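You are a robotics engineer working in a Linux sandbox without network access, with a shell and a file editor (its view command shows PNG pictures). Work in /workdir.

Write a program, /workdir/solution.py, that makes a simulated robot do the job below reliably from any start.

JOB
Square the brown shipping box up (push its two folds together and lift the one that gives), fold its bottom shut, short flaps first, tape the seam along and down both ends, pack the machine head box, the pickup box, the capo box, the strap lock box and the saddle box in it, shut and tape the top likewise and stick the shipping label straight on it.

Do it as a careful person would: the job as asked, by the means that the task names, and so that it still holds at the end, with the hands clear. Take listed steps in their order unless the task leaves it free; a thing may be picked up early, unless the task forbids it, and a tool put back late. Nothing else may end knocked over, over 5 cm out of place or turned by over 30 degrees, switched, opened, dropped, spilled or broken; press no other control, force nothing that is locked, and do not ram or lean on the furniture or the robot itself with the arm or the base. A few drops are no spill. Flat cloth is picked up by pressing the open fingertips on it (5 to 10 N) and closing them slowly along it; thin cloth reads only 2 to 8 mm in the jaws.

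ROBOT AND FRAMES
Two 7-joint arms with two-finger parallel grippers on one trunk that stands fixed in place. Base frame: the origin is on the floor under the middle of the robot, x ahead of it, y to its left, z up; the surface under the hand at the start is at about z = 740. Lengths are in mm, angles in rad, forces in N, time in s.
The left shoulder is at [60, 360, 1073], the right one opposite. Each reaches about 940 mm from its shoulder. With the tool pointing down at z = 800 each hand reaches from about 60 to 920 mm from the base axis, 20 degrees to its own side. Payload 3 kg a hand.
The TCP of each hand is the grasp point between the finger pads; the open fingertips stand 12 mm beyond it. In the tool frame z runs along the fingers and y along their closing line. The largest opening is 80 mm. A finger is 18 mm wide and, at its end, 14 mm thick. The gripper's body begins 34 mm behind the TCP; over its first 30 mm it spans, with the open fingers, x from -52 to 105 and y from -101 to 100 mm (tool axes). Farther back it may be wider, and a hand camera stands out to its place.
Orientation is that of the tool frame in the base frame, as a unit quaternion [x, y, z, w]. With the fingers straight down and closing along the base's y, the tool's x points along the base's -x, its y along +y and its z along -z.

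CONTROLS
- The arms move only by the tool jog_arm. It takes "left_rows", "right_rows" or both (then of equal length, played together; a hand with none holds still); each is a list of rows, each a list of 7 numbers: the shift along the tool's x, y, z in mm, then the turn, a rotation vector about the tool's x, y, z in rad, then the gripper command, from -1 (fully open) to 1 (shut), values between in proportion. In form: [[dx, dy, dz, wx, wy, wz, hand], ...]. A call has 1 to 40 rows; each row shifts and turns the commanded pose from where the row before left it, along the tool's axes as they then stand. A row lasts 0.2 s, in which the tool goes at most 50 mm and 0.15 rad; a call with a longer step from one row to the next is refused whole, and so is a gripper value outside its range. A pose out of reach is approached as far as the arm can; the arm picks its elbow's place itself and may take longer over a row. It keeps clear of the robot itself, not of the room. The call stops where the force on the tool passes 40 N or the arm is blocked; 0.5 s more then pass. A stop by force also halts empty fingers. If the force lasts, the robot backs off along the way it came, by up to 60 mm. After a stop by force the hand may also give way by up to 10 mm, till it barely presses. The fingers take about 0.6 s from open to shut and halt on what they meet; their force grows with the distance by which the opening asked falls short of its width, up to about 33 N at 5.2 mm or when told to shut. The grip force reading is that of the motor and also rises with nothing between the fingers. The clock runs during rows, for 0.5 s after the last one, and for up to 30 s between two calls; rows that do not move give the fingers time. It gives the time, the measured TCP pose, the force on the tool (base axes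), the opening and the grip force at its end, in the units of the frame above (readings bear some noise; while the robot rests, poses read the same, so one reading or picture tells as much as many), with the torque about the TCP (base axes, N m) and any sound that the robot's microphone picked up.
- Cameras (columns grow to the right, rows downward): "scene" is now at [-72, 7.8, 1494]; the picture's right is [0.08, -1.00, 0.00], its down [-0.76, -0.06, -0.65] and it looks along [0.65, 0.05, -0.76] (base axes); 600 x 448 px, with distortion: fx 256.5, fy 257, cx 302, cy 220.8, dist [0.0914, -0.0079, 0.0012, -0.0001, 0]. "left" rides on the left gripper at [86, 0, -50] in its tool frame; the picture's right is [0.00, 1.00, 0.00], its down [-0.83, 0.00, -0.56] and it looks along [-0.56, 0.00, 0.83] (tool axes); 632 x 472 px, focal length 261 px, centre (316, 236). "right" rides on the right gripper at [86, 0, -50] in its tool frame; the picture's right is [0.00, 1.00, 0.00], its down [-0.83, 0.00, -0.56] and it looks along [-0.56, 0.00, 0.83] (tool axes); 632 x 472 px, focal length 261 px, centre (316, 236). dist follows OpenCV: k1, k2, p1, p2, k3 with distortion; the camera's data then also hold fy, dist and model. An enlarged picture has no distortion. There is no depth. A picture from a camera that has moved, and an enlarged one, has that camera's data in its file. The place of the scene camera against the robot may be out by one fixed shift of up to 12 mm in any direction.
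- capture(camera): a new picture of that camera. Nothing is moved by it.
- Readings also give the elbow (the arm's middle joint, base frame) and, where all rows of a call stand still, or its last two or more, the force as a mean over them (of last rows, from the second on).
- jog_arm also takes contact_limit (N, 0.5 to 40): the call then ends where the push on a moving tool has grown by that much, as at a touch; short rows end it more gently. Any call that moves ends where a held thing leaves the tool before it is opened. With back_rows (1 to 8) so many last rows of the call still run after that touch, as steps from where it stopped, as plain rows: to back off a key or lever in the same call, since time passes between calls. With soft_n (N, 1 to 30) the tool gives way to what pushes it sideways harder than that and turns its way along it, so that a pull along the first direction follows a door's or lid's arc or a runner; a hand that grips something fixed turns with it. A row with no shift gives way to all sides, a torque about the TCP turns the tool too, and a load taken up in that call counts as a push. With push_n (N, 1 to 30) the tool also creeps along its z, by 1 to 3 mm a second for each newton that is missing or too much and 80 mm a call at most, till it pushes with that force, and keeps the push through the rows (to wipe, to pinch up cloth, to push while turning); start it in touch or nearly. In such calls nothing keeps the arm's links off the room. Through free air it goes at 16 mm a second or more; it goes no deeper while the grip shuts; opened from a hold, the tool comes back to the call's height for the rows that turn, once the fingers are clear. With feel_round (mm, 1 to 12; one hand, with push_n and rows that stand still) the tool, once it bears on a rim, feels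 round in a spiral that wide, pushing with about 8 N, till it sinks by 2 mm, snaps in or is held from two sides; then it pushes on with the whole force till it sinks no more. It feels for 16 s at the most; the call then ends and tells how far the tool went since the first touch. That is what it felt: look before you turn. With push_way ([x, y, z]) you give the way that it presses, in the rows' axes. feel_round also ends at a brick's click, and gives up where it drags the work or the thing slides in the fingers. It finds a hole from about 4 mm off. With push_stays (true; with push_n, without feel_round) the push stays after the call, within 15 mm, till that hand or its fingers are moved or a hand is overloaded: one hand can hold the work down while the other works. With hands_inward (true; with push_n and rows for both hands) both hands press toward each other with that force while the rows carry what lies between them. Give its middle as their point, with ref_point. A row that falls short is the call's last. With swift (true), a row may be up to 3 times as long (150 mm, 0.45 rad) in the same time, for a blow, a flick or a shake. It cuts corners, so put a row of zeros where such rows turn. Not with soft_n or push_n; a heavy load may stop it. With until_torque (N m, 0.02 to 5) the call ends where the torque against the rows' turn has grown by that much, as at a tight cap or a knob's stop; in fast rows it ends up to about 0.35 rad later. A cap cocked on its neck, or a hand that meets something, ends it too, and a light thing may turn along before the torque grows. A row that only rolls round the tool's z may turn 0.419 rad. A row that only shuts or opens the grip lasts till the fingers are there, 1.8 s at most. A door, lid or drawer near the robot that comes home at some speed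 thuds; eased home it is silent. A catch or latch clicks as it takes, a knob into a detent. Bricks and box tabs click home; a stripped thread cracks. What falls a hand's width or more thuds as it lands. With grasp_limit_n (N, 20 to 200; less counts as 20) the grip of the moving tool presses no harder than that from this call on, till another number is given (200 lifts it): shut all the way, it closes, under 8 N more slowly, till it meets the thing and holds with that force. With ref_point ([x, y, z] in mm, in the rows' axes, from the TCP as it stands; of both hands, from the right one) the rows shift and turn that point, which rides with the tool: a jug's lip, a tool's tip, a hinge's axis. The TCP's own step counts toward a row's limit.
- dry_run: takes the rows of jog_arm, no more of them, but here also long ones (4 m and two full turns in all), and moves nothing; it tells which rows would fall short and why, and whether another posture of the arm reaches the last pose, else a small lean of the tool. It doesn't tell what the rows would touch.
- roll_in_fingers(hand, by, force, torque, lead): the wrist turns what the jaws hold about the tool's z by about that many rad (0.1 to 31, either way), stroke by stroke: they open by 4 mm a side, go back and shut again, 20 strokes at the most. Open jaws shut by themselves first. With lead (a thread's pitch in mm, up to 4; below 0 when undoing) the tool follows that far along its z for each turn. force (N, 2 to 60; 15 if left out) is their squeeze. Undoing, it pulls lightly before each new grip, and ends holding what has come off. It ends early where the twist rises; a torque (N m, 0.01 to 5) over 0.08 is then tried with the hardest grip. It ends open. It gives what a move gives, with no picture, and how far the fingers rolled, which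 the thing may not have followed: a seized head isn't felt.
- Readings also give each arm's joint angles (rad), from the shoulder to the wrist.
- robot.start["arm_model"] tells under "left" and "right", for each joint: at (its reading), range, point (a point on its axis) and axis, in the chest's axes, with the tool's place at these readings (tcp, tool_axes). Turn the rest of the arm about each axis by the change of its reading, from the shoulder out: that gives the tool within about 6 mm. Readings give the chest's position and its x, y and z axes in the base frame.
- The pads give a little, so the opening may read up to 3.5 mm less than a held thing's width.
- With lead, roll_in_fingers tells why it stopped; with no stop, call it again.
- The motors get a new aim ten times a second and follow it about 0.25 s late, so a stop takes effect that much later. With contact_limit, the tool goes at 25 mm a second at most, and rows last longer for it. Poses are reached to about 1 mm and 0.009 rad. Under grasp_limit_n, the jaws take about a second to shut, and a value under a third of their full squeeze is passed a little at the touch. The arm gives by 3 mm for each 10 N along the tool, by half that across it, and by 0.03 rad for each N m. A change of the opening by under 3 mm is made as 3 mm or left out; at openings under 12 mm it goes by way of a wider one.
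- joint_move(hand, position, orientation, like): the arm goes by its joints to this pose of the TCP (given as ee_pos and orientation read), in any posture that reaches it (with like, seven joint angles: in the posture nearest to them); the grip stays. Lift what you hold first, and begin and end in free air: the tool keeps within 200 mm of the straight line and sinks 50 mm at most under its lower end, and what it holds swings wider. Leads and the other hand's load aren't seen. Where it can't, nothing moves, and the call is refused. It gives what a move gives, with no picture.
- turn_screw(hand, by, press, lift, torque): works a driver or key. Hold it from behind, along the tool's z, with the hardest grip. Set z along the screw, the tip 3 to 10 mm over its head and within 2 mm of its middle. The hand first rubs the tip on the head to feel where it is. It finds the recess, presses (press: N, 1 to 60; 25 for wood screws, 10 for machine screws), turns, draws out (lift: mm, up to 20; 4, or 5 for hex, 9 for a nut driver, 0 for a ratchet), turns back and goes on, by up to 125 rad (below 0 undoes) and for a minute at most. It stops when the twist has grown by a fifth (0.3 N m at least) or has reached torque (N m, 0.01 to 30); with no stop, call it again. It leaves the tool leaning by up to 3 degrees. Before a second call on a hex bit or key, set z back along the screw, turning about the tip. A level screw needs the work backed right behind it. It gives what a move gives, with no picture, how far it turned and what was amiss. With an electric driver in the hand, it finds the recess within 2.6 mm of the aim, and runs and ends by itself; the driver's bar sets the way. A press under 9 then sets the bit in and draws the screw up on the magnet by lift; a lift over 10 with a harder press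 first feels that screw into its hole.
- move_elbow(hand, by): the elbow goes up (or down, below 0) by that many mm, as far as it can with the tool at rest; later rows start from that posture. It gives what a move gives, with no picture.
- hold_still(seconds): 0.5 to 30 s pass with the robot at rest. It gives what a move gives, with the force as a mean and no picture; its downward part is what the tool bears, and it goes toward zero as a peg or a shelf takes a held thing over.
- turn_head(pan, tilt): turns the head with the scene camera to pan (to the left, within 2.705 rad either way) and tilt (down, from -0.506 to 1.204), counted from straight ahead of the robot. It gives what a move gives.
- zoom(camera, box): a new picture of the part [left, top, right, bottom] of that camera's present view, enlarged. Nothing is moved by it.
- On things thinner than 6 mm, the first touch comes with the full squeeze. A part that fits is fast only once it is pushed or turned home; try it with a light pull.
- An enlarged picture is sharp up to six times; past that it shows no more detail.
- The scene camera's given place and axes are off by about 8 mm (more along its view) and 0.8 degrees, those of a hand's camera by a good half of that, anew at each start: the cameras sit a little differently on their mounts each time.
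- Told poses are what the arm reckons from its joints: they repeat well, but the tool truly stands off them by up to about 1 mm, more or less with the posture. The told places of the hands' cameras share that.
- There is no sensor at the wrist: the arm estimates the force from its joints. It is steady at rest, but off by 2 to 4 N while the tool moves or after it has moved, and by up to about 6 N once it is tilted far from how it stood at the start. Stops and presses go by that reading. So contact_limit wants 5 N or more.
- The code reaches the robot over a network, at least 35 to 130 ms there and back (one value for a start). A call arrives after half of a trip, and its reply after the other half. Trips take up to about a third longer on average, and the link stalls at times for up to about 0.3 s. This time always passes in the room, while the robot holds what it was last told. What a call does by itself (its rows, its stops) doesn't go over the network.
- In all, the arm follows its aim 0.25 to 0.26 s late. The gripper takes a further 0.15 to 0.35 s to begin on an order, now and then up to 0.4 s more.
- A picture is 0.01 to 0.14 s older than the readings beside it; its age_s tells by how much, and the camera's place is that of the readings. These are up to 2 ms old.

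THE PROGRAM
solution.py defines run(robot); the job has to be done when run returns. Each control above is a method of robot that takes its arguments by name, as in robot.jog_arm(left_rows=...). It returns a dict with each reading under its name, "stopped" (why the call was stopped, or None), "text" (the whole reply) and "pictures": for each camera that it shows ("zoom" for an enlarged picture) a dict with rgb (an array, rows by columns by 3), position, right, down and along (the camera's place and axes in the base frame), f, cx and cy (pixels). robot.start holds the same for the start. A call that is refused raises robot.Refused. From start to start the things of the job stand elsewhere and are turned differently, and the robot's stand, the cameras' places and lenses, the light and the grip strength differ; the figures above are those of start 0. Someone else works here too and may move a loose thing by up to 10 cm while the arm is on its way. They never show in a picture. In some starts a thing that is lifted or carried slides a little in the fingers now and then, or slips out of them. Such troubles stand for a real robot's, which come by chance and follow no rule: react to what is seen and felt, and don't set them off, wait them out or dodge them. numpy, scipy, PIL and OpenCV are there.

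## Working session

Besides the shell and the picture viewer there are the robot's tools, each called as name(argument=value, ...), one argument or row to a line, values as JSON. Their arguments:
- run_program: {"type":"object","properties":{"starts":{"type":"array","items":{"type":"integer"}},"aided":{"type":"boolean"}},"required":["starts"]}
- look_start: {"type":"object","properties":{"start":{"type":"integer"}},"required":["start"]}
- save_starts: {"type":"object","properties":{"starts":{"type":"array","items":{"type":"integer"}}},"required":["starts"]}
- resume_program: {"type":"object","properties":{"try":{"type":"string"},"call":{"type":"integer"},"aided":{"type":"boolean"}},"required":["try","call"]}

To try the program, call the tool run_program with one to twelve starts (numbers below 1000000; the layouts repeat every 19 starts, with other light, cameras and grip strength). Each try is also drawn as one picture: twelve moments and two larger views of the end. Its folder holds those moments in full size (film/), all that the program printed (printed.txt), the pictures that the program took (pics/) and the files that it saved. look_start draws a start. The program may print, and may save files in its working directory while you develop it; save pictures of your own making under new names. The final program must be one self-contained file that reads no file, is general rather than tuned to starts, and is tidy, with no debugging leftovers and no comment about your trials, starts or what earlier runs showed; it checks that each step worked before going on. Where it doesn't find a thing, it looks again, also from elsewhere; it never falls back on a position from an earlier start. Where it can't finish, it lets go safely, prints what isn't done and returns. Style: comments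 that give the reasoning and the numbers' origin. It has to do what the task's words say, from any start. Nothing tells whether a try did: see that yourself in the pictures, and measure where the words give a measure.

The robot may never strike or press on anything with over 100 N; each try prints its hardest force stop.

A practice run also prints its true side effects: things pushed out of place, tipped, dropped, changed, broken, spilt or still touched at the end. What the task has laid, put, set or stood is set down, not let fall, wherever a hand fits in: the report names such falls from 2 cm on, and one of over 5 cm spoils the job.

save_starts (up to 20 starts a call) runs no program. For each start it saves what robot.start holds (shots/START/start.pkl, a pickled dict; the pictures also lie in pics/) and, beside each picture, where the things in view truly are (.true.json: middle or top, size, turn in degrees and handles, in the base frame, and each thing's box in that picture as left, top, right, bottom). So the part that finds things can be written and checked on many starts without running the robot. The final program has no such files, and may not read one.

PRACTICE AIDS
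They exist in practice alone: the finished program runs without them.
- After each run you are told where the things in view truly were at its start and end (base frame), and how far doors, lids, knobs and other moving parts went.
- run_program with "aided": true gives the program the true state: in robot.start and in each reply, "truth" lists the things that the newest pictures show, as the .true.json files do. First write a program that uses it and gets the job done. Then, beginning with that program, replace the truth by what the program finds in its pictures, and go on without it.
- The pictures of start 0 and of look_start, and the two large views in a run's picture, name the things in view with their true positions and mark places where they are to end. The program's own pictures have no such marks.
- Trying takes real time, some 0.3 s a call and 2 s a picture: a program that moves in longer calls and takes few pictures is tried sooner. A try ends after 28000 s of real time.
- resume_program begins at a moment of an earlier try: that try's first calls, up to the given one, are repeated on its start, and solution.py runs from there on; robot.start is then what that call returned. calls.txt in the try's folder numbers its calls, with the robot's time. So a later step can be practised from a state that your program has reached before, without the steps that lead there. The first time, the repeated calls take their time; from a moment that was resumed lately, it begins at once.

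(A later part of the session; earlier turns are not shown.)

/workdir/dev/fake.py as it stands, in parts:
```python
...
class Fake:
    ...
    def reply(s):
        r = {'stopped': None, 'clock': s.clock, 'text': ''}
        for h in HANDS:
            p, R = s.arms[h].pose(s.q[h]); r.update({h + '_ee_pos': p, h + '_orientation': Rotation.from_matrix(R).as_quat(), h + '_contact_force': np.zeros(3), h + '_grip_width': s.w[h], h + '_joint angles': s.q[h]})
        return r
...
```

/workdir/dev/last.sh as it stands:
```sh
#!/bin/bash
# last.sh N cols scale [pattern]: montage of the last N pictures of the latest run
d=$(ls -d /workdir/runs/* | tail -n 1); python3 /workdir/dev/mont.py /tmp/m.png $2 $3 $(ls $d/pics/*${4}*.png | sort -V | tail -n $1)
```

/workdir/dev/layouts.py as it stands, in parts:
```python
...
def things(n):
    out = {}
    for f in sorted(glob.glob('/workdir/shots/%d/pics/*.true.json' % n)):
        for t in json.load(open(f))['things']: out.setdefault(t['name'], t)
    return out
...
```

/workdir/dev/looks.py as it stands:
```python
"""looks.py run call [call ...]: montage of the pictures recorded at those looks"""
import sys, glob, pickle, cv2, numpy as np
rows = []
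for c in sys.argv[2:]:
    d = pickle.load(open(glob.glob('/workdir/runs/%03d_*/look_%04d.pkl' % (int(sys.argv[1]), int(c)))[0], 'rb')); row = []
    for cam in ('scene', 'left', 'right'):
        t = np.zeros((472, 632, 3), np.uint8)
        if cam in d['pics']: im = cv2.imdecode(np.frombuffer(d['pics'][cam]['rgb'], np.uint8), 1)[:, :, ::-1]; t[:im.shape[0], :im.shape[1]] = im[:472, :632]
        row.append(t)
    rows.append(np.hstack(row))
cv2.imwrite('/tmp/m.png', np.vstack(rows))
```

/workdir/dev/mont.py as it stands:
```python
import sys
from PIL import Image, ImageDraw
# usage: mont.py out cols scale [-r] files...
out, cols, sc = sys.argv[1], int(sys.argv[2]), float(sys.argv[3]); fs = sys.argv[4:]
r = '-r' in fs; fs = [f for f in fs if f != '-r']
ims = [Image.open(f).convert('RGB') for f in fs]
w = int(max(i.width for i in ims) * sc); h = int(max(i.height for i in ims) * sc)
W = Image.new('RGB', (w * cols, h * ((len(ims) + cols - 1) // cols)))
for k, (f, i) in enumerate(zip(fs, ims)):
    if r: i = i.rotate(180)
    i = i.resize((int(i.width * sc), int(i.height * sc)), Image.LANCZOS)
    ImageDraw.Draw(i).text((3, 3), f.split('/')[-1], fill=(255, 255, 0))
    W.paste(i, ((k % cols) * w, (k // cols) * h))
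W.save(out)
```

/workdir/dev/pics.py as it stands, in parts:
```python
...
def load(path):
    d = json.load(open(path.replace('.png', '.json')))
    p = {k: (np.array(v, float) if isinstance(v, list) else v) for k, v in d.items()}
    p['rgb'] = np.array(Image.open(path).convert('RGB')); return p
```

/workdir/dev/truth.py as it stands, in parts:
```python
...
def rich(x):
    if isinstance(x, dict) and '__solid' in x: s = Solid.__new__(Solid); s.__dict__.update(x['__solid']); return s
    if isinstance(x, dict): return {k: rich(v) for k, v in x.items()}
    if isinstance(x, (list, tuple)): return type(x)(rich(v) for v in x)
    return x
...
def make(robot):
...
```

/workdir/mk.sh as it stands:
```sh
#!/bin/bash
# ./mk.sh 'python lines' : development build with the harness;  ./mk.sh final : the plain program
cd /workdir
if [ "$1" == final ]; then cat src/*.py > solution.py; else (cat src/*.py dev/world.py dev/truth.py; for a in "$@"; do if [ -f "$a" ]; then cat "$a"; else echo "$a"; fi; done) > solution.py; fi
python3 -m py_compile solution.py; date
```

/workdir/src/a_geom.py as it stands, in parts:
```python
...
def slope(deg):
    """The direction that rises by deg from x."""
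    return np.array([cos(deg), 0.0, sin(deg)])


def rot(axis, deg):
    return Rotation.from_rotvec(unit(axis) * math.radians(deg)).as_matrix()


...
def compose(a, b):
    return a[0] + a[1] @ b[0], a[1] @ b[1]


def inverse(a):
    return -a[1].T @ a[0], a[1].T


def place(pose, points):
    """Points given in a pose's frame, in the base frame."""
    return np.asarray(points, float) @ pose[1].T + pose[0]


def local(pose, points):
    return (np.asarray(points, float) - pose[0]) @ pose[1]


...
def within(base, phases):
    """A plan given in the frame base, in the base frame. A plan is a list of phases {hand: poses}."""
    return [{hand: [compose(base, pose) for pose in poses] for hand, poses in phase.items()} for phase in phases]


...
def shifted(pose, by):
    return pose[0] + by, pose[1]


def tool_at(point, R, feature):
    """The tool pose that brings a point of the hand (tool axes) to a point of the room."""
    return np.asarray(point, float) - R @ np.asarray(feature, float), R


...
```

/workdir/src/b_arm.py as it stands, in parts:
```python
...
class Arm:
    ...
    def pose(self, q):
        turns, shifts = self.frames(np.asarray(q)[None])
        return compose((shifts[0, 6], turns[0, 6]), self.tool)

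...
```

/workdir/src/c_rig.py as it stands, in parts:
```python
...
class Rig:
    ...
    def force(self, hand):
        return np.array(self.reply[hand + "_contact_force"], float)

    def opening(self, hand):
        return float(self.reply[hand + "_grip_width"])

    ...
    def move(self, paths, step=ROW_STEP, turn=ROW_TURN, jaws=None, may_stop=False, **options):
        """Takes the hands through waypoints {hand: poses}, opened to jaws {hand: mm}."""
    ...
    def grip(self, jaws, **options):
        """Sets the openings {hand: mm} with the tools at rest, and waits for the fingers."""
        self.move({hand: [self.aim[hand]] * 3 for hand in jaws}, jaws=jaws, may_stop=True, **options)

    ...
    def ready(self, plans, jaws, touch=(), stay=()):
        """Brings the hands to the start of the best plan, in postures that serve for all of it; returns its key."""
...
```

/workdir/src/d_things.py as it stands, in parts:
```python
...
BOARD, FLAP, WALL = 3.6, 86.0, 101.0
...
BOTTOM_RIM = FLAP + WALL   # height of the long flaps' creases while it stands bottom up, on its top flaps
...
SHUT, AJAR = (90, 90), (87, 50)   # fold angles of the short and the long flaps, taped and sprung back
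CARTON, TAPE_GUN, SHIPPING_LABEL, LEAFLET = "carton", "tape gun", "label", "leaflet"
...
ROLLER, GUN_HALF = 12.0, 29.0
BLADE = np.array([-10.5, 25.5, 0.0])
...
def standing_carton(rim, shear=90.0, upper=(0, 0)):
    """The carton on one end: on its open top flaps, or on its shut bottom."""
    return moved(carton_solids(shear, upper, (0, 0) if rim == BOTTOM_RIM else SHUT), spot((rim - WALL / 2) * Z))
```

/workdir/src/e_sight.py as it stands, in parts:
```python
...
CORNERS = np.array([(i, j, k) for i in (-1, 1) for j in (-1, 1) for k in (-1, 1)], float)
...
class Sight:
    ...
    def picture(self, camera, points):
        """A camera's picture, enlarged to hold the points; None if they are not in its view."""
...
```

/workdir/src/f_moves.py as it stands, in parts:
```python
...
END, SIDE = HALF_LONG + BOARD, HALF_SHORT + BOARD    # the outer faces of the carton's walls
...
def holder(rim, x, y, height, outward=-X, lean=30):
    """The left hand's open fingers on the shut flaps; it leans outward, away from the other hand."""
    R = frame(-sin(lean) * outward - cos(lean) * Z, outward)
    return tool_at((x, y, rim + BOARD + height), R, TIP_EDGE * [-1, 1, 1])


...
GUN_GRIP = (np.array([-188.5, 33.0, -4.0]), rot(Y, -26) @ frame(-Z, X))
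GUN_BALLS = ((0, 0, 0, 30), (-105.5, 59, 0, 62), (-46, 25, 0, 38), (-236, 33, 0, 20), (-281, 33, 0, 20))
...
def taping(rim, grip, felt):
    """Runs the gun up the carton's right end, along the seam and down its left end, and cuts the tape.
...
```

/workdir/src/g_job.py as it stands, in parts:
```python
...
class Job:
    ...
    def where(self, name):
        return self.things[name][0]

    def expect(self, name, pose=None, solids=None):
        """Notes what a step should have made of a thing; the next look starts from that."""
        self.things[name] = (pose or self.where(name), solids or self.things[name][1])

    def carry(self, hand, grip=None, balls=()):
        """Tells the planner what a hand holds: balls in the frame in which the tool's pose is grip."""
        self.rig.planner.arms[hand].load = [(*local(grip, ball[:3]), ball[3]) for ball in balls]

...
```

run_program(
  starts=[6,3,4,5],
  aided=true,
)

```text
start 6: the program ran to its end; ended at 6 s after 9 calls; force stops 0; side effects: none; picture: runs/058_start6/film.png
truly, at the start (base frame, mm): brown shipping box middle [535.0, 171.0, 742.0], turned -90.0 degrees; machine head box middle [726.0, 376.0, 759.0], turned -90.0 degrees; brown shipping box inside top [490.0, 171.0, 829.0], turned -90.0 degrees; pickup box middle [411.0, 440.0, 758.0], turned -83.0 degrees; capo box middle [594.0, 447.0, 754.0], turned -87.0 degrees; strap lock box middle [798.0, 248.0, 755.0], turned -62.0 degrees; saddle box middle [821.0, 36.0, 752.0], turned -68.0 degrees; shipping label middle [680.0, -380.0, 815.0], turned -90.0 degrees; brown shipping box back wall middle [535.0, -1.0, 752.0], turned to 178.0 degrees (shut 90.0, open 0.0); red tape gun middle [548.0, -216.0, 769.0],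 turned 2.0 degrees; brown shipping box back bottom flap middle [441.0, -1.0, 752.0], turned to 0.0 degrees (shut 90.0, open 0.0); brown shipping box back top flap middle [629.0, -1.0, 752.0], turned to 0.0 degrees (shut 90.0, open 0.0); brown shipping box left bottom flap middle [445.0, 200.0, 749.0], turned to 0.0 degrees (shut 90.0, open 0.0); brown shipping box front bottom flap middle [441.0, 171.0, 742.0], turned to 0.0 degrees (shut 90.0, open 0.0); brown shipping box left wall middle [535.0, 200.0, 749.0], turned to 2.0 degrees (shut 90.0, open 0.0); brown shipping box front top flap middle [629.0, 171.0, 742.0], turned to 0.0 degrees (shut 90.0, open 0.0)
truly, at the end (base frame, mm): brown shipping box middle [535.0, 171.0, 742.0], turned -90.0 degrees; machine head box middle [726.0, 376.0, 759.0], turned -90.0 degrees; brown shipping box inside top [490.0, 171.0, 829.0], turned -90.0 degrees; pickup box middle [411.0, 440.0, 758.0], turned -83.0 degrees; capo box middle [594.0, 447.0, 754.0], turned -87.0 degrees; strap lock box middle [798.0, 248.0, 755.0], turned -62.0 degrees; saddle box middle [821.0, 36.0, 752.0], turned -68.0 degrees; shipping label middle [680.0, -380.0, 815.0], turned -90.0 degrees
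truly, parts that move: brown shipping box back wall turns from 90 (shut) to 0 (open) degrees: 178 at the start, 178 to 178 on the way, 178 at the end; brown shipping box back bottom flap turns from 90 (shut) to 0 (open) degrees: 0 at the start, 0 to 0 on the way, 0 at the end; brown shipping box back top flap turns from 90 (shut) to 0 (open) degrees: 0 at the start, 0 to 0 on the way, 0 at the end; brown shipping box left bottom flap turns from 90 (shut) to 0 (open) degrees: 0 at the start, 0 to 0 on the way, 0 at the end; brown shipping box front bottom flap turns from 90 (shut) to 0 (open) degrees: 0 at the start, 0 to 0 on the way, 0 at the end; brown shipping box left wall turns from 90 (shut) to 0 (open) degrees: 2 at the start, 2 to 2 on the way, 2 at the end; brown shipping box front top flap turns from 90 (shut) to 0 (open) degrees: 0 at the start, 0 to 0 on the way, 0 at the end

start 3: the program ran to its end; ended at 7 s after 9 calls; force stops 0; side effects: none; picture: runs/058_start3/film.png
truly, at the start (base frame, mm): brown shipping box middle [535.0, 171.0, 742.0], turned -90.0 degrees; machine head box middle [510.0, 380.0, 759.0], turned -86.0 degrees; brown shipping box inside top [490.0, 171.0, 829.0], turned -90.0 degrees; pickup box middle [407.0, 358.0, 758.0], turned 89.0 degrees; capo box middle [626.0, 448.0, 754.0], turned -21.0 degrees; strap lock box middle [722.0, 413.0, 755.0], turned -74.0 degrees; saddle box middle [731.0, 27.0, 752.0], turned -78.0 degrees; shipping label middle [680.0, -380.0, 815.0], turned -90.0 degrees; brown shipping box back wall middle [535.0, -1.0, 752.0], turned to 178.0 degrees (shut 90.0, open 0.0); brown shipping box back top flap middle [629.0, -1.0, 752.0], turned to 0.0 degrees (shut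 90.0, open 0.0); brown shipping box back bottom flap middle [441.0, -1.0, 752.0], turned to 0.0 degrees (shut 90.0, open 0.0); red tape gun middle [548.0, -216.0, 769.0], turned 2.0 degrees; brown shipping box left bottom flap middle [445.0, 200.0, 749.0], turned to 0.0 degrees (shut 90.0, open 0.0); brown shipping box left wall middle [535.0, 200.0, 749.0], turned to 2.0 degrees (shut 90.0, open 0.0); brown shipping box front bottom flap middle [441.0, 171.0, 742.0], turned to 0.0 degrees (shut 90.0, open 0.0); brown shipping box front top flap middle [629.0, 171.0, 742.0], turned to 0.0 degrees (shut 90.0, open 0.0)
truly, at the end (base frame, mm): brown shipping box middle [535.0, 171.0, 742.0], turned -90.0 degrees; machine head box middle [510.0, 380.0, 759.0], turned -86.0 degrees; brown shipping box inside top [490.0, 171.0, 829.0], turned -90.0 degrees; pickup box middle [407.0, 358.0, 758.0], turned 89.0 degrees; capo box middle [626.0, 448.0, 754.0], turned -21.0 degrees; strap lock box middle [722.0, 413.0, 755.0], turned -74.0 degrees; saddle box middle [731.0, 27.0, 752.0], turned -78.0 degrees; shipping label middle [680.0, -380.0, 815.0], turned -90.0 degrees
truly, parts that move: brown shipping box back wall turns from 90 (shut) to 0 (open) degrees: 178 at the start, 178 to 178 on the way, 178 at the end; brown shipping box back top flap turns from 90 (shut) to 0 (open) degrees: 0 at the start, 0 to 0 on the way, 0 at the end; brown shipping box back bottom flap turns from 90 (shut) to 0 (open) degrees: 0 at the start, 0 to 0 on the way, 0 at the end; brown shipping box left bottom flap turns from 90 (shut) to 0 (open) degrees: 0 at the start, 0 to 0 on the way, 0 at the end; brown shipping box left wall turns from 90 (shut) to 0 (open) degrees: 2 at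 the start, 2 to 2 on the way, 2 at the end; brown shipping box front bottom flap turns from 90 (shut) to 0 (open) degrees: 0 at the start, 0 to 0 on the way, 0 at the end; brown shipping box front top flap turns from 90 (shut) to 0 (open) degrees: 0 at the start, 0 to 0 on the way, 0 at the end; brown shipping box left top flap turns from 90 (shut) to 0 (open) degrees: 0 at the start, 0 to 0 on the way, 0 at the end

start 4: the program ran to its end; ended at 6 s after 9 calls; force stops 0; side effects: none; picture: runs/058_start4/film.png
truly, at the start (base frame, mm): brown shipping box middle [535.0, 171.0, 742.0], turned -90.0 degrees; machine head box middle [512.0, 434.0, 759.0], turned 79.0 degrees; brown shipping box inside top [490.0, 171.0, 829.0], turned -90.0 degrees; pickup box middle [399.0, 355.0, 758.0], turned 1.0 degrees; capo box middle [590.0, 375.0, 754.0], turned -92.0 degrees; strap lock box middle [669.0, 386.0, 755.0], turned -107.0 degrees; saddle box middle [809.0, 172.0, 752.0], turned -24.0 degrees; shipping label middle [680.0, -380.0, 815.0], turned -90.0 degrees; brown shipping box back bottom flap middle [441.0, -1.0, 752.0], turned to 0.0 degrees (shut 90.0, open 0.0); brown shipping box back wall middle [535.0, -1.0, 752.0], turned to 178.0 degrees (shut 90.0, open 0.0); brown shipping box back top flap middle [629.0, -1.0, 752.0], turned to 0.0 degrees (shut 90.0, open 0.0); red tape gun middle [548.0, -216.0, 769.0], turned 2.0 degrees; brown shipping box left wall middle [535.0, 200.0, 749.0], turned to 2.0 degrees (shut 90.0, open 0.0); brown shipping box front bottom flap middle [441.0, 171.0, 742.0], turned to 0.0 degrees (shut 90.0, open 0.0); brown shipping box left bottom flap middle [445.0, 200.0, 749.0], turned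 to 0.0 degrees (shut 90.0, open 0.0); brown shipping box left top flap middle [626.0, 200.0, 749.0], turned to 0.0 degrees (shut 90.0, open 0.0)
truly, at the end (base frame, mm): brown shipping box middle [535.0, 171.0, 742.0], turned -90.0 degrees; machine head box middle [512.0, 434.0, 759.0], turned 79.0 degrees; brown shipping box inside top [490.0, 171.0, 829.0], turned -90.0 degrees; pickup box middle [399.0, 355.0, 758.0], turned 1.0 degrees; capo box middle [590.0, 375.0, 754.0], turned -92.0 degrees; strap lock box middle [669.0, 386.0, 755.0], turned -107.0 degrees; saddle box middle [809.0, 172.0, 752.0], turned -24.0 degrees; shipping label middle [680.0, -380.0, 815.0], turned -90.0 degrees
truly, parts that move: brown shipping box back bottom flap turns from 90 (shut) to 0 (open) degrees: 0 at the start, 0 to 0 on the way, 0 at the end; brown shipping box back wall turns from 90 (shut) to 0 (open) degrees: 178 at the start, 178 to 178 on the way, 178 at the end; brown shipping box back top flap turns from 90 (shut) to 0 (open) degrees: 0 at the start, 0 to 0 on the way, 0 at the end; brown shipping box left wall turns from 90 (shut) to 0 (open) degrees: 2 at the start, 2 to 2 on the way, 2 at the end; brown shipping box front bottom flap turns from 90 (shut) to 0 (open) degrees: 0 at the start, 0 to 0 on the way, 0 at the end; brown shipping box left bottom flap turns from 90 (shut) to 0 (open) degrees: 0 at the start, 0 to 0 on the way, 0 at the end; brown shipping box left top flap turns from 90 (shut) to 0 (open) degrees: 0 at the start, 0 to 0 on the way, 0 at the end; brown shipping box front top flap turns from 90 (shut) to 0 (open) degrees: 0 at the start, 0 to 0 on the way, 0 at the end

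start 5: the program ran to its end; ended at 7 s after 9 calls; force stops 0; side effects: none; picture: runs/058_start5/film.png
truly, at the start (base frame, mm): brown shipping box middle [545.0, 153.0, 742.0], turned -111.0 degrees; machine head box middle [466.0, 446.0, 759.0], turned 77.0 degrees; brown shipping box inside top [503.0, 169.0, 829.0], turned -111.0 degrees; pickup box middle [367.0, 376.0, 758.0], turned -101.0 degrees; capo box middle [723.0, 410.0, 754.0], turned -135.0 degrees; strap lock box middle [613.0, 436.0, 755.0], turned -180.0 degrees; saddle box middle [783.0, 246.0, 752.0], turned 165.0 degrees; shipping label middle [750.0, -375.0, 815.0], turned -52.0 degrees; brown shipping box back top flap middle [572.0, -41.0, 752.0], turned to 0.0 degrees (shut 90.0, open 0.0); brown shipping box back wall middle [484.0, -7.0, 752.0], turned to 178.0 degrees (shut 90.0, open 0.0); red tape gun middle [602.0, -175.0, 769.0], turned -2.0 degrees; brown shipping box front top flap middle [633.0, 120.0, 742.0], turned to 0.0 degrees (shut 90.0, open 0.0); brown shipping box back bottom flap middle [396.0, 26.0, 752.0], turned to 0.0 degrees (shut 90.0, open 0.0); brown shipping box left top flap middle [640.0, 149.0, 749.0], turned to 0.0 degrees (shut 90.0, open 0.0); brown shipping box left wall middle [555.0, 181.0, 749.0], turned to 2.0 degrees (shut 90.0, open 0.0); brown shipping box left bottom flap middle [471.0, 213.0, 749.0], turned to 0.0 degrees (shut 90.0, open 0.0)
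truly, at the end (base frame, mm): brown shipping box middle [545.0, 153.0, 742.0], turned -111.0 degrees; machine head box middle [466.0, 446.0, 759.0], turned 77.0 degrees; brown shipping box inside top [503.0, 169.0, 829.0], turned -111.0 degrees; pickup box middle [367.0, 376.0, 758.0], turned -101.0 degrees; capo box middle [723.0, 410.0, 754.0], turned -135.0 degrees; strap lock box middle [613.0, 436.0, 755.0], turned -180.0 degrees; saddle box middle [783.0, 246.0, 752.0], turned 165.0 degrees; shipping label middle [750.0, -375.0, 815.0], turned -52.0 degrees
truly, parts that move: brown shipping box back top flap turns from 90 (shut) to 0 (open) degrees: 0 at the start, 0 to 0 on the way, 0 at the end; brown shipping box back wall turns from 90 (shut) to 0 (open) degrees: 178 at the start, 178 to 178 on the way, 178 at the end; brown shipping box front top flap turns from 90 (shut) to 0 (open) degrees: 0 at the start, 0 to 0 on the way, 0 at the end; brown shipping box back bottom flap turns from 90 (shut) to 0 (open) degrees: 0 at the start, 0 to 0 on the way, 0 at the end; brown shipping box left top flap turns from 90 (shut) to 0 (open) degrees: 0 at the start, 0 to 0 on the way, 0 at the end; brown shipping box left wall turns from 90 (shut) to 0 (open) degrees: 2 at the start, 2 to 2 on the way, 2 at the end; brown shipping box left bottom flap turns from 90 (shut) to 0 (open) degrees: 0 at the start, 0 to 0 on the way, 0 at the end; brown shipping box front bottom flap turns from 90 (shut) to 0 (open) degrees: 0 at the start, 0 to 0 on the way, 0 at the end
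```

```bash
cd /workdir; ls -la --time-style=full-iso runs/05[89]* runs/06* | grep -E "runs|calls|solution"; python3 dev/mont.py /tmp/m.png 3 1 runs/058_start6/pics/*zoom.png
```

```text
runs/058_start3:
-rw-r--r--  1 agent agent    138 1970-01-01 00:00:00.000000000 +0000 calls.txt
-rw-r--r--  1 agent agent  82507 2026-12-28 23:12:45.744924801 +0000 solution.py
runs/058_start4:
-rw-r--r--  1 agent agent    138 1970-01-01 00:00:00.000000000 +0000 calls.txt
-rw-r--r--  1 agent agent  82507 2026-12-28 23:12:45.895014437 +0000 solution.py
runs/058_start5:
-rw-r--r--  1 agent agent    138 1970-01-01 00:00:00.000000000 +0000 calls.txt
-rw-r--r--  1 agent agent  82507 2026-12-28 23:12:45.539285277 +0000 solution.py
runs/058_start6:
-rw-r--r--  1 agent agent    138 1970-01-01 00:00:00.000000000 +0000 calls.txt
-rw-r--r--  1 agent agent  82507 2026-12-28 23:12:45.077353261 +0000 solution.pyls: cannot access 'runs/06*': No such file or directory
```

View /tmp/m.png

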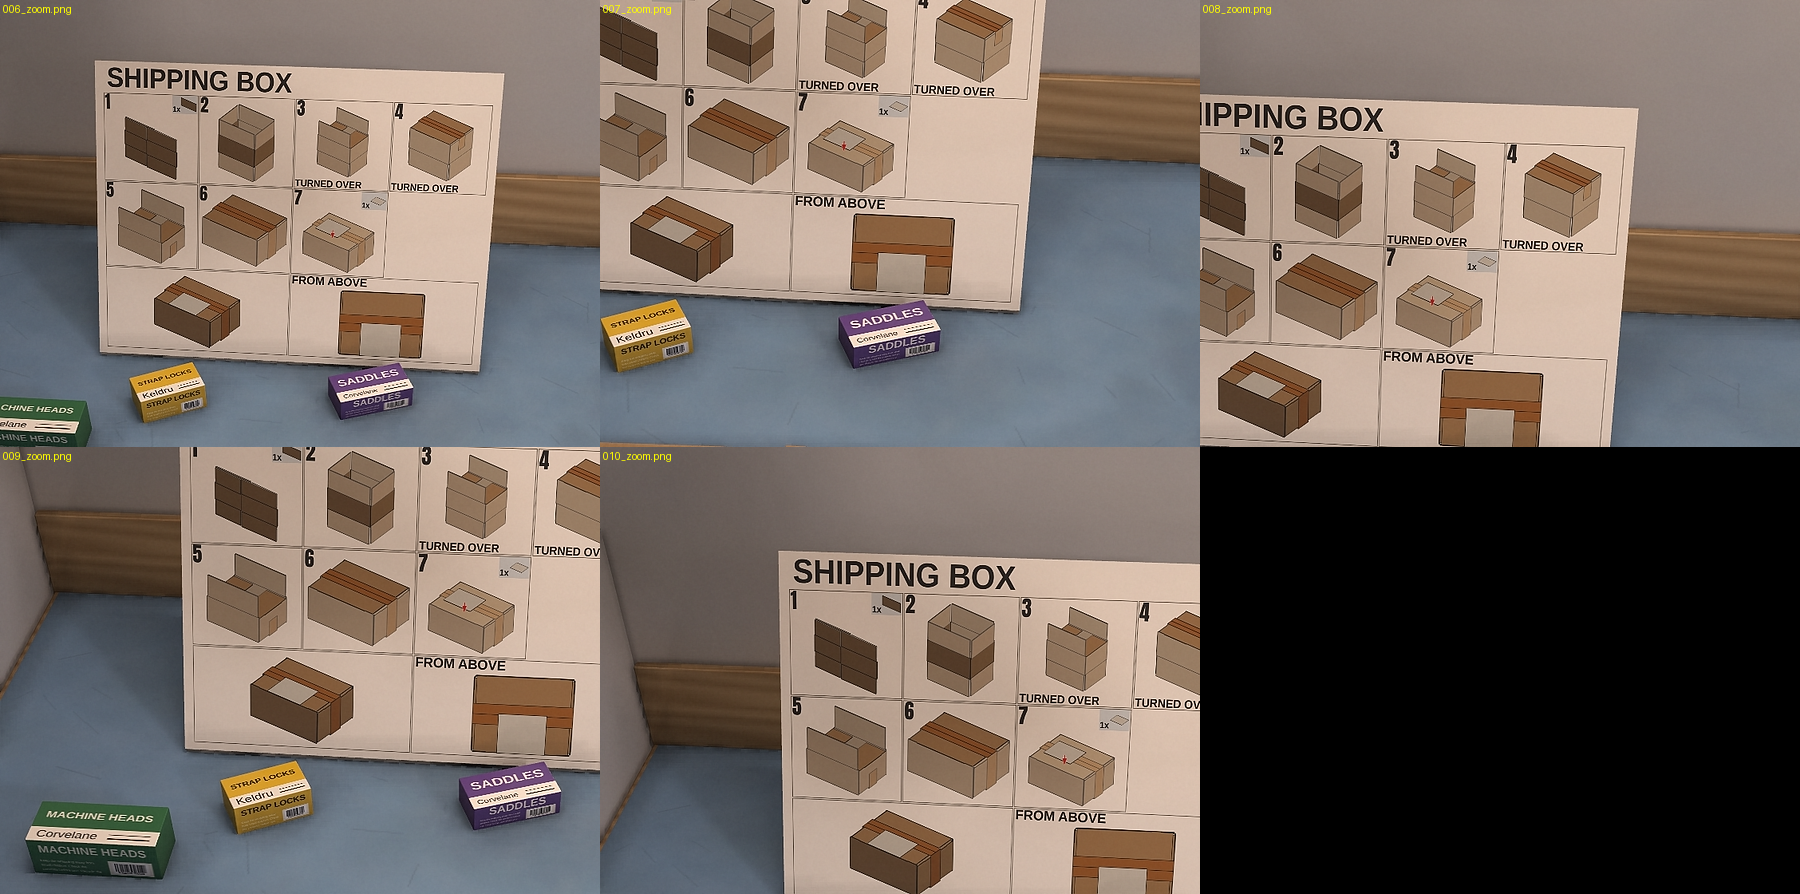

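```bash
cd /workdir
cat > /tmp/tape_base.py <<'E'
def setup(robot):
    job, first = make(robot); g = job.rig; g.reply = robot.start; TRACE[0] = False
    carton = rich(pickle.load(open('/workdir/runs/057_start6/look_0104.pkl', 'rb')))['true']; job.expect(CARTON, carton, standing_carton(BOTTOM_RIM, upper=SHUT)); del job.things[TAPE_GUN]
    g.jaws['right'] = 0; high = BOTTOM_RIM + BOARD
    nominal = within(carton, taping(BOTTOM_RIM, GUN_GRIP, np.zeros(3)))[4]['right'][-1]
    g.aim['right'] = (g.pose('right')[0] - [-1, -1.2, 1.5], nominal[1]); felt = local(carton, g.aim['right'][0]) - local(carton, nominal[0]); print('felt', felt)
    def gun(point, rake, part=np.zeros(3)): return compose(carton, compose(tool_at(point + felt, rot(Y, rake) @ np.column_stack([-Z, X, -Y]), part), GUN_GRIP))
    global edge, wall, seam, cut, go, shot
    edge = lambda angle, out, rake: gun(np.array([-END, 0, high]) + (ROLLER + out) * slope(angle), rake)
    wall = lambda down, out, rake: gun(np.array([-(END + ROLLER + out), 0, high - down]), rake)
    seam = lambda x, out, rake: gun(np.array([x, 0, high + ROLLER + out]), rake)
    cut = lambda down, out, rake: gun(np.array([-END - out, 0, high - down]), rake, BLADE)
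    def go(tag, *poses, step=4):
        g.move({'right': [*poses, poses[-1]]}, step=step, turn=0.08); G = compose(g.pose('right'), inverse(GUN_GRIP)); E = [-END, 0, high]
        print('%-10s F%s T%s w%.1f roller %s blade %s' % (tag, g.force('right') @ carton[1], np.round(np.array(g.reply['right_torque']) @ carton[1] * 100), g.opening('right'), local(carton, G[0]) - E, local(carton, place(G, BLADE)) - E))
    def shot(cam='scene'): job.sight.picture(cam, place(carton, [-END, 0, high - 30] + CORNERS * 45))
    return job, g
E
cat > /tmp/t.py <<'E'
def run(robot):
    job, g = setup(robot)
    go('top', seam(4 - END, -4, -40))
    for a, o, r in ((110, 0, -42), (135, 2, -45), (160, 2, -48)): go('edge %d' % a, edge(a, o, r))
    go('5', wall(5, 0, -50)); go('11', wall(11, -7, -50))
    for d in (18, 26, 34, 42, 50): go('wall %d' % d, wall(d, -7, -50))
    go('lift', wall(50, 5, -50))
    for d in (60, 70, 82): go('free %d' % d, wall(d, 5, -50))
    for o, r in ((6, -40), (3, -35), (0, -30), (-3, -30)): go('cut %d %d' % (o, r), cut(57, o, r))
    go('off', cut(57, 20, -30)); shot(); go('off', cut(57, 60, -30), step=10); shot(); shot('left')
E
./mk.sh 'aid()' 'FROM=(57,5)' /tmp/tape_base.py /tmp/t.py
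```

```text
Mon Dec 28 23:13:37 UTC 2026
```

resume_program(
  try="runs/057_start6",
  call=125,
  aided=true,
)

```text
start 6: the program ran to its end; ended at 251 s after 24 calls; force stops 0; side effects: post carton back bottom is still touched; post gun is still touched; picture: runs/059_start6/film.png
truly, at the start (base frame, mm): brown shipping box middle [535.0, 171.0, 742.0], turned -90.0 degrees; machine head box middle [726.0, 376.0, 759.0], turned -90.0 degrees; brown shipping box inside top [490.0, 171.0, 829.0], turned -90.0 degrees; pickup box middle [411.0, 440.0, 758.0], turned -83.0 degrees; capo box middle [594.0, 447.0, 754.0], turned -87.0 degrees; strap lock box middle [798.0, 248.0, 755.0], turned -62.0 degrees; saddle box middle [821.0, 36.0, 752.0], turned -68.0 degrees; shipping label middle [680.0, -380.0, 815.0], turned -90.0 degrees; brown shipping box back wall middle [535.0, -1.0, 752.0], turned to 178.0 degrees (shut 90.0, open 0.0); red tape gun middle [548.0, -216.0, 769.0], turned 2.0 degrees; brown shipping box back bottom flap middle [441.0, -1.0, 752.0], turned to 0.0 degrees (shut 90.0, open 0.0); brown shipping box back top flap middle [629.0, -1.0, 752.0], turned to 0.0 degrees (shut 90.0, open 0.0); brown shipping box left bottom flap middle [445.0, 200.0, 749.0], turned to 0.0 degrees (shut 90.0, open 0.0); brown shipping box front bottom flap middle [441.0, 171.0, 742.0], turned to 0.0 degrees (shut 90.0, open 0.0); brown shipping box left wall middle [535.0, 200.0, 749.0], turned to 2.0 degrees (shut 90.0, open 0.0); brown shipping box front top flap middle [629.0, 171.0, 742.0], turned to 0.0 degrees (shut 90.0, open 0.0)
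truly, at the end (base frame, mm): brown shipping box middle [475.0, 2.0, 877.0], turned -48.0 degrees; machine head box middle [726.0, 376.0, 759.0], turned -90.0 degrees; brown shipping box inside top [540.0, 61.0, 922.0], turned -48.0 degrees; pickup box middle [411.0, 440.0, 758.0], turned -83.0 degrees; capo box middle [594.0, 447.0, 754.0], turned -87.0 degrees; strap lock box middle [798.0, 248.0, 755.0], turned -62.0 degrees; shipping label middle [680.0, -380.0, 815.0], turned -90.0 degrees; brown shipping box back bottom flap middle [573.0, 90.0, 928.0], turned to 90.2 degrees (shut 90.0, open 0.0); brown shipping box back wall middle [605.0, 119.0, 877.0], turned to 90.3 degrees (shut 90.0, open 0.0); red tape gun middle [388.0, 225.0, 999.0], turned -51.0 degrees; brown shipping box left bottom flap middle [491.0, 114.0, 924.0], turned to 89.9 degrees (shut 90.0, open 0.0); brown shipping box right bottom flap middle [589.0, 6.0, 924.0], turned to 89.9 degrees (shut 90.0, open 0.0); brown shipping box front bottom flap middle [507.0, 31.0, 928.0], turned to 90.2 degrees (shut 90.0, open 0.0); brown shipping box left wall middle [462.0, 147.0, 877.0], turned to 89.7 degrees (shut 90.0, open 0.0); brown shipping box right wall middle [619.0, -26.0, 877.0], turned to 89.7 degrees (shut 90.0, open 0.0); brown shipping box back top flap middle [604.0, 118.0, 783.0], turned to 1.9 degrees (shut 90.0, open 0.0)
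truly, parts that move: brown shipping box back wall turns from 90 (shut) to 0 (open) degrees: 178 at the start, 89.8 to 178 on the way, 90.3 at the end; brown shipping box back bottom flap turns from 90 (shut) to 0 (open) degrees: 0 at the start, 0 to 90.3 on the way, 90.2 at the end; brown shipping box back top flap turns from 90 (shut) to 0 (open) degrees: 0 at the start, -0.2 to 1.9 on the way, 1.9 at the end; brown shipping box left bottom flap turns from 90 (shut) to 0 (open) degrees: 0 at the start, -0.1 to 90.5 on the way, 89.9 at the end; brown shipping box front bottom flap turns from 90 (shut) to 0 (open) degrees: 0 at the start, -0.3 to 90.3 on the way, 90.2 at the end; brown shipping box left wall turns from 90 (shut) to 0 (open) degrees: 2 at the start, 2 to 90.2 on the way, 89.7 at the end; brown shipping box front top flap turns from 90 (shut) to 0 (open) degrees: 0 at the start, 0 to 1.1 on the way, 0.9 at the end; brown shipping box right bottom flap turns from 90 (shut) to 0 (open) degrees: 0.3 at the start, 0.3 to 90.7 on the way, 89.9 at the end
resumed at clock 218.8 saved 144.9
felt [0.7 0.1 1.5]
top        F[1.  0.1 1.8] T[  9. -30.  -1.] w22.1 roller [ 6.4 -0.6 11.7] blade [19.  -0.8 36.2]
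edge 110   F[ 0.7 -1.2 -5.5] T[21. 25.  5.] w22.1 roller [-3.1 -1.3 12.7] blade [ 8.9 -1.3 37.5]
edge 135   F[ 0.7  0.3 -5.9] T[17. 32. -8.] w22.1 roller [-10.   -1.6  11.1] blade [ 0.7 -1.6 36.5]
edge 160   F[ 1.4 -0.1 -6.1] T[23. 30.  6.] w22.1 roller [-13.1  -1.2   5.6] blade [-3.7 -1.1 31.6]
5          F[-1.1  0.7 -6.3] T[21. 38. 12.] w22.1 roller [-13.2  -1.   -4.5] blade [-4.6 -0.9 21.7]
   NOTE #85 jog_arm ['heard: rip']
11         F[-4.  -0.6 -5.4] T[22. 85.  2.] w22.4 roller [ -8.3  -1.  -11.9] blade [ 0.6 -1.  14.3]
wall 18    F[-2.6 -0.5 -4.7] T[ 8. 73.  0.] w22.4 roller [ -8.3  -0.7 -18.2] blade [ 0.5 -0.7  8. ]
   NOTE #87 jog_arm ['heard: rip']
wall 26    F[-2.6  0.4 -5.2] T[11. 75. 17.] w22.4 roller [ -8.   -1.5 -26.1] blade [ 0.8 -1.5  0.1]
wall 34    F[-2.6 -0.6 -6.5] T[22. 72.  3.] w22.4 roller [ -7.2  -1.  -34.6] blade [ 1.5 -1.  -8.4]
wall 42    F[-2.2  0.6 -5.6] T[17. 70. 10.] w22.4 roller [ -7.   -1.  -42.4] blade [  1.6  -1.  -16.2]
wall 50    F[-2.5  0.4 -6.2] T[11. 68. -4.] w22.4 roller [ -7.6  -1.  -50.6] blade [  1.2  -1.  -24.4]
lift       F[ 1.1  0.5 -5.9] T[ 23.  22. -14.] w22.4 roller [-16.6  -0.9 -48.5] blade [ -8.3  -0.9 -22.2]
free 60    F[ 2.1 -0.8 -5.7] T[20. 29. 16.] w22.4 roller [-16.8  -1.1 -59. ] blade [ -8.5  -1.1 -32.7]
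free 70    F[ 0.7 -0.6 -6.1] T[13. 22.  8.] w22.4 roller [-16.9  -1.1 -68.8] blade [ -8.6  -1.1 -42.5]
free 82    F[ 1.  -0.7 -5.7] T[15. 20.  5.] w22.4 roller [-17.1  -1.2 -80.3] blade [ -8.8  -1.2 -54. ]
cut 6 -40  F[-0.2  0.3 -6. ] T[ 18.  16. -19.] w22.4 roller [-19.1  -1.4 -80.2] blade [ -6.3  -1.4 -55.8]
cut 3 -35  F[-9.4 -1.  -1.4] T[ 15.  65. -12.] w22.4 roller [-25.7  -1.4 -77.9] blade [-10.4  -1.3 -54.9]
cut 0 -30  F[-12.9  -1.7   3.9] T[15. 89.  9.] w22.4 roller [-29.3  -1.8 -74. ] blade [-12.   -1.6 -52.5]
cut -3 -30 F[-15.3  -0.8   7.2] T[ 7. 89. 14.] w22.8 roller [-27.6  -2.1 -73.1] blade [-10.3  -2.  -51.6]
off        F[ 1.2  0.1 -5.8] T[19. 24.  0.] w22.1 roller [-36.   -0.6 -77.5] blade [-19.2  -0.6 -55.6]
off        F[ 0.9 -0.2 -6.5] T[ 26.  21. -18.] w22.1 roller [-75.9  -1.2 -77.4] blade [-59.1  -1.2 -55.5]
```

```bash
cd /workdir; sh dev/last.sh 3 3 1
```

```text
(no output)
```

View /tmp/m.png

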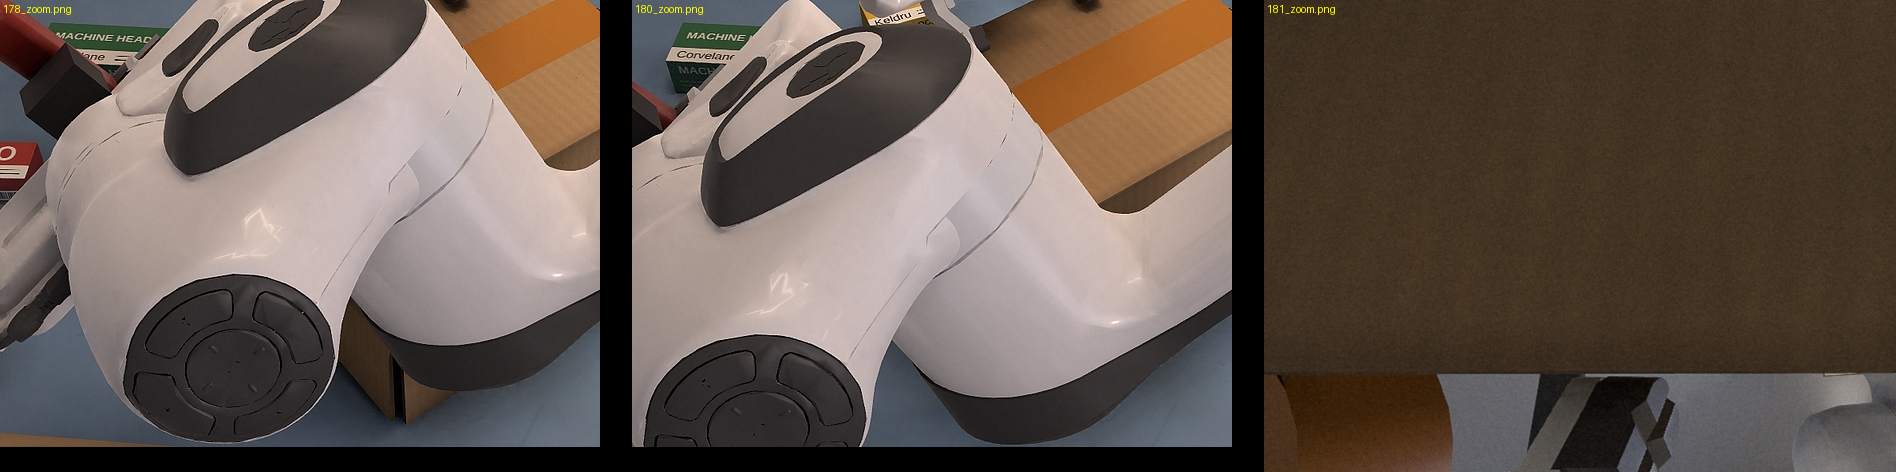

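```bash
cd /workdir; for r in 042 043 044; do ls runs/${r}_start6/pics/*.png | head -8 | xargs -n1 basename | tr '\n' ' '; echo; done; python3 dev/mont.py /tmp/m.png 3 1 $(ls runs/042_start6/pics/*.png | sort -V | head -6)
```

```text
298_scene.png 314_scene.png 315_zoom.png 316_scene.png 
318_scene.png 319_scene.png 
319_scene.png 320_scene.png 
```

View /tmp/m.png

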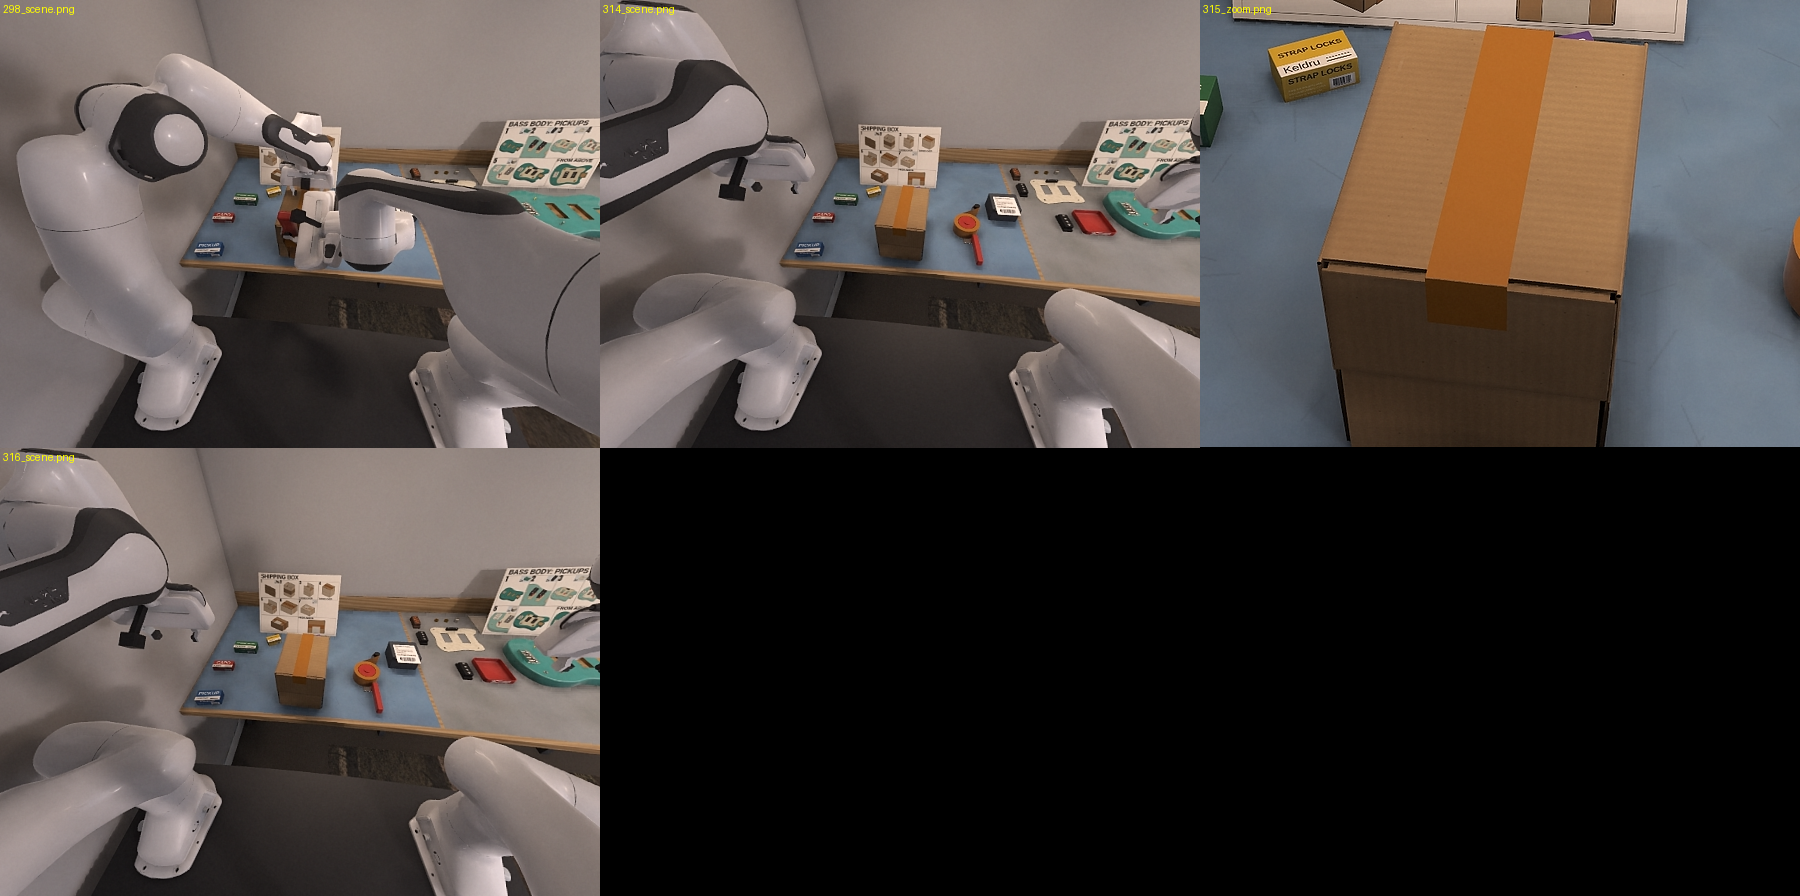

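```bash
cd /workdir; cat >> /tmp/tape_base.py <<'E'
def viewer(job, g):
    carton = job.where(CARTON); g.move({'left': [shifted(g.pose('left'), 40 * Z)]}); g.grip({'left': 0})
    plans = {(a, l): within(carton, [{'left': [holder(BOTTOM_RIM, -98, 70, h, rot(Z, a) @ Y, l)]} for h in (40, -6)]) for a in (28, 20) for l in (20, 30)}
    job.carry('right', GUN_GRIP, GUN_BALLS)
    k = g.ready(plans, {}, [CARTON], stay=['right']); g.move(plans[k][1], step=10); print(g.force('left'))
E
cat > /tmp/t.py <<'E'
def run(robot):
    job, g = setup(robot); viewer(job, g); S = lambda: job.sight.picture('left', place(job.where(CARTON), [-END - 15, 0, BOTTOM_RIM - 25] + CORNERS * [30, 20, 45]))
    go('top', seam(4 - END, -4, -40)); S()
    go('corner', *[edge(a, o, r) for a, o, r in ((110, 0, -42), (135, 2, -45), (160, 2, -48))], wall(5, 0, -50)); S()
    go('11', wall(11, -7, -50)); S()
    for d in (30, 55): go('wall %d' % d, wall(d, -7, -50)); S()
    go('tip', cut(30, -3, -42)); S()
    go('tip', cut(30, -3, -35)); S()
    go('tip', cut(30, -3, -25)); S()
    go('off', cut(30, 20, -30)); S()
E
./mk.sh 'aid()' 'FROM=(57,5)' /tmp/tape_base.py /tmp/t.py
```

```text
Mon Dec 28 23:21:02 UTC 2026
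```

resume_program(
  try="runs/057_start6",
  call=125,
  aided=true,
)

```text
start 6: the program crashed; ended at 221 s after 1 calls; force stops 0; side effects: post carton back bottom is still touched; post gun is still touched; picture: runs/060_start6/film.png
truly, at the start (base frame, mm): brown shipping box middle [535.0, 171.0, 742.0], turned -90.0 degrees; machine head box middle [726.0, 376.0, 759.0], turned -90.0 degrees; brown shipping box inside top [490.0, 171.0, 829.0], turned -90.0 degrees; pickup box middle [411.0, 440.0, 758.0], turned -83.0 degrees; capo box middle [594.0, 447.0, 754.0], turned -87.0 degrees; strap lock box middle [798.0, 248.0, 755.0], turned -62.0 degrees; saddle box middle [821.0, 36.0, 752.0], turned -68.0 degrees; shipping label middle [680.0, -380.0, 815.0], turned -90.0 degrees; brown shipping box back wall middle [535.0, -1.0, 752.0], turned to 178.0 degrees (shut 90.0, open 0.0); red tape gun middle [548.0, -216.0, 769.0], turned 2.0 degrees; brown shipping box back bottom flap middle [441.0, -1.0, 752.0], turned to 0.0 degrees (shut 90.0, open 0.0); brown shipping box back top flap middle [629.0, -1.0, 752.0], turned to 0.0 degrees (shut 90.0, open 0.0); brown shipping box left bottom flap middle [445.0, 200.0, 749.0], turned to 0.0 degrees (shut 90.0, open 0.0); brown shipping box front bottom flap middle [441.0, 171.0, 742.0], turned to 0.0 degrees (shut 90.0, open 0.0); brown shipping box left wall middle [535.0, 200.0, 749.0], turned to 2.0 degrees (shut 90.0, open 0.0); brown shipping box front top flap middle [629.0, 171.0, 742.0], turned to 0.0 degrees (shut 90.0, open 0.0)
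truly, at the end (base frame, mm): brown shipping box middle [472.0, 5.0, 877.0], turned -48.0 degrees; pickup box middle [411.0, 440.0, 758.0], turned -83.0 degrees; capo box middle [594.0, 447.0, 754.0], turned -87.0 degrees; shipping label middle [680.0, -380.0, 815.0], turned -90.0 degrees; brown shipping box back bottom flap middle [571.0, 92.0, 928.0], turned to 90.3 degrees (shut 90.0, open 0.0); brown shipping box back wall middle [604.0, 121.0, 877.0], turned to 90.3 degrees (shut 90.0, open 0.0); red tape gun middle [441.0, 165.0, 1086.0], turned -51.0 degrees; brown shipping box front bottom flap middle [505.0, 34.0, 928.0], turned to 90.2 degrees (shut 90.0, open 0.0); brown shipping box left wall middle [460.0, 150.0, 877.0], turned to 89.7 degrees (shut 90.0, open 0.0); brown shipping box back top flap middle [603.0, 120.0, 783.0], turned to 1.8 degrees (shut 90.0, open 0.0); brown shipping box left top flap middle [460.0, 151.0, 787.0], turned to -1.1 degrees (shut 90.0, open 0.0); brown shipping box front top flap middle [472.0, 5.0, 783.0], turned to 0.3 degrees (shut 90.0, open 0.0); shipping box leaflet middle [969.0, 130.0, 873.0], turned -90.0 degrees
truly, parts that move: brown shipping box back wall turns from 90 (shut) to 0 (open) degrees: 178 at the start, 90.3 to 178 on the way, 90.3 at the end; brown shipping box back bottom flap turns from 90 (shut) to 0 (open) degrees: 0 at the start, 0 to 90.3 on the way, 90.3 at the end; brown shipping box back top flap turns from 90 (shut) to 0 (open) degrees: 0 at the start, 0 to 1.8 on the way, 1.8 at the end; brown shipping box left bottom flap turns from 90 (shut) to 0 (open) degrees: 0 at the start, 0 to 90 on the way, 90 at the end; brown shipping box front bottom flap turns from 90 (shut) to 0 (open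) degrees: 0 at the start, 0 to 90.2 on the way, 90.2 at the end; brown shipping box left wall turns from 90 (shut) to 0 (open) degrees: 2 at the start, 2 to 89.7 on the way, 89.7 at the end; brown shipping box front top flap turns from 90 (shut) to 0 (open) degrees: 0 at the start, 0 to 0.3 on the way, 0.3 at the end; brown shipping box left top flap turns from 90 (shut) to 0 (open) degrees: -1.1 at the start, -1.1 to -1.1 on the way, -1.1 at the end
resumed at clock 218.8 saved 144.9
felt [0.7 0.1 1.5]
   NOTE #80 jog_arm ['the left forearm leant on something, up to 32 N', 'stopped in row 1 (left hand): the arm was blocked; the commanded pose is now the measured one']
Traceback (most recent call last):
  File "solution.py", line 1628, in run
    job, g = setup(robot); viewer(job, g); S = lambda: job.sight.picture('left', place(job.where(CARTON), [-END - 15, 0, BOTTOM_RIM - 25] + CORNERS * [30, 20, 45]))
                           ~~~~~~^^^^^^^^
  File "solution.py", line 1623, in viewer
    carton = job.where(CARTON); g.move({'left': [shifted(g.pose('left'), 40 * Z)]}); g.grip({'left': 0})
                                ~~~~~~^^^^^^^^^^^^^^^^^^^^^^^^^^^^^^^^^^^^^^^^^^^^^
  File "solution.py", line 1557, in traced
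    try: return _move(g, paths, *a, **k)
                ~~~~~^^^^^^^^^^^^^^^^^^^
  File "solution.py", line 503, in move
    raise Failed(stopped)
<run_path>.Failed: stopped in row 1 (left hand): the arm was blocked; the commanded pose is now the measured one
```

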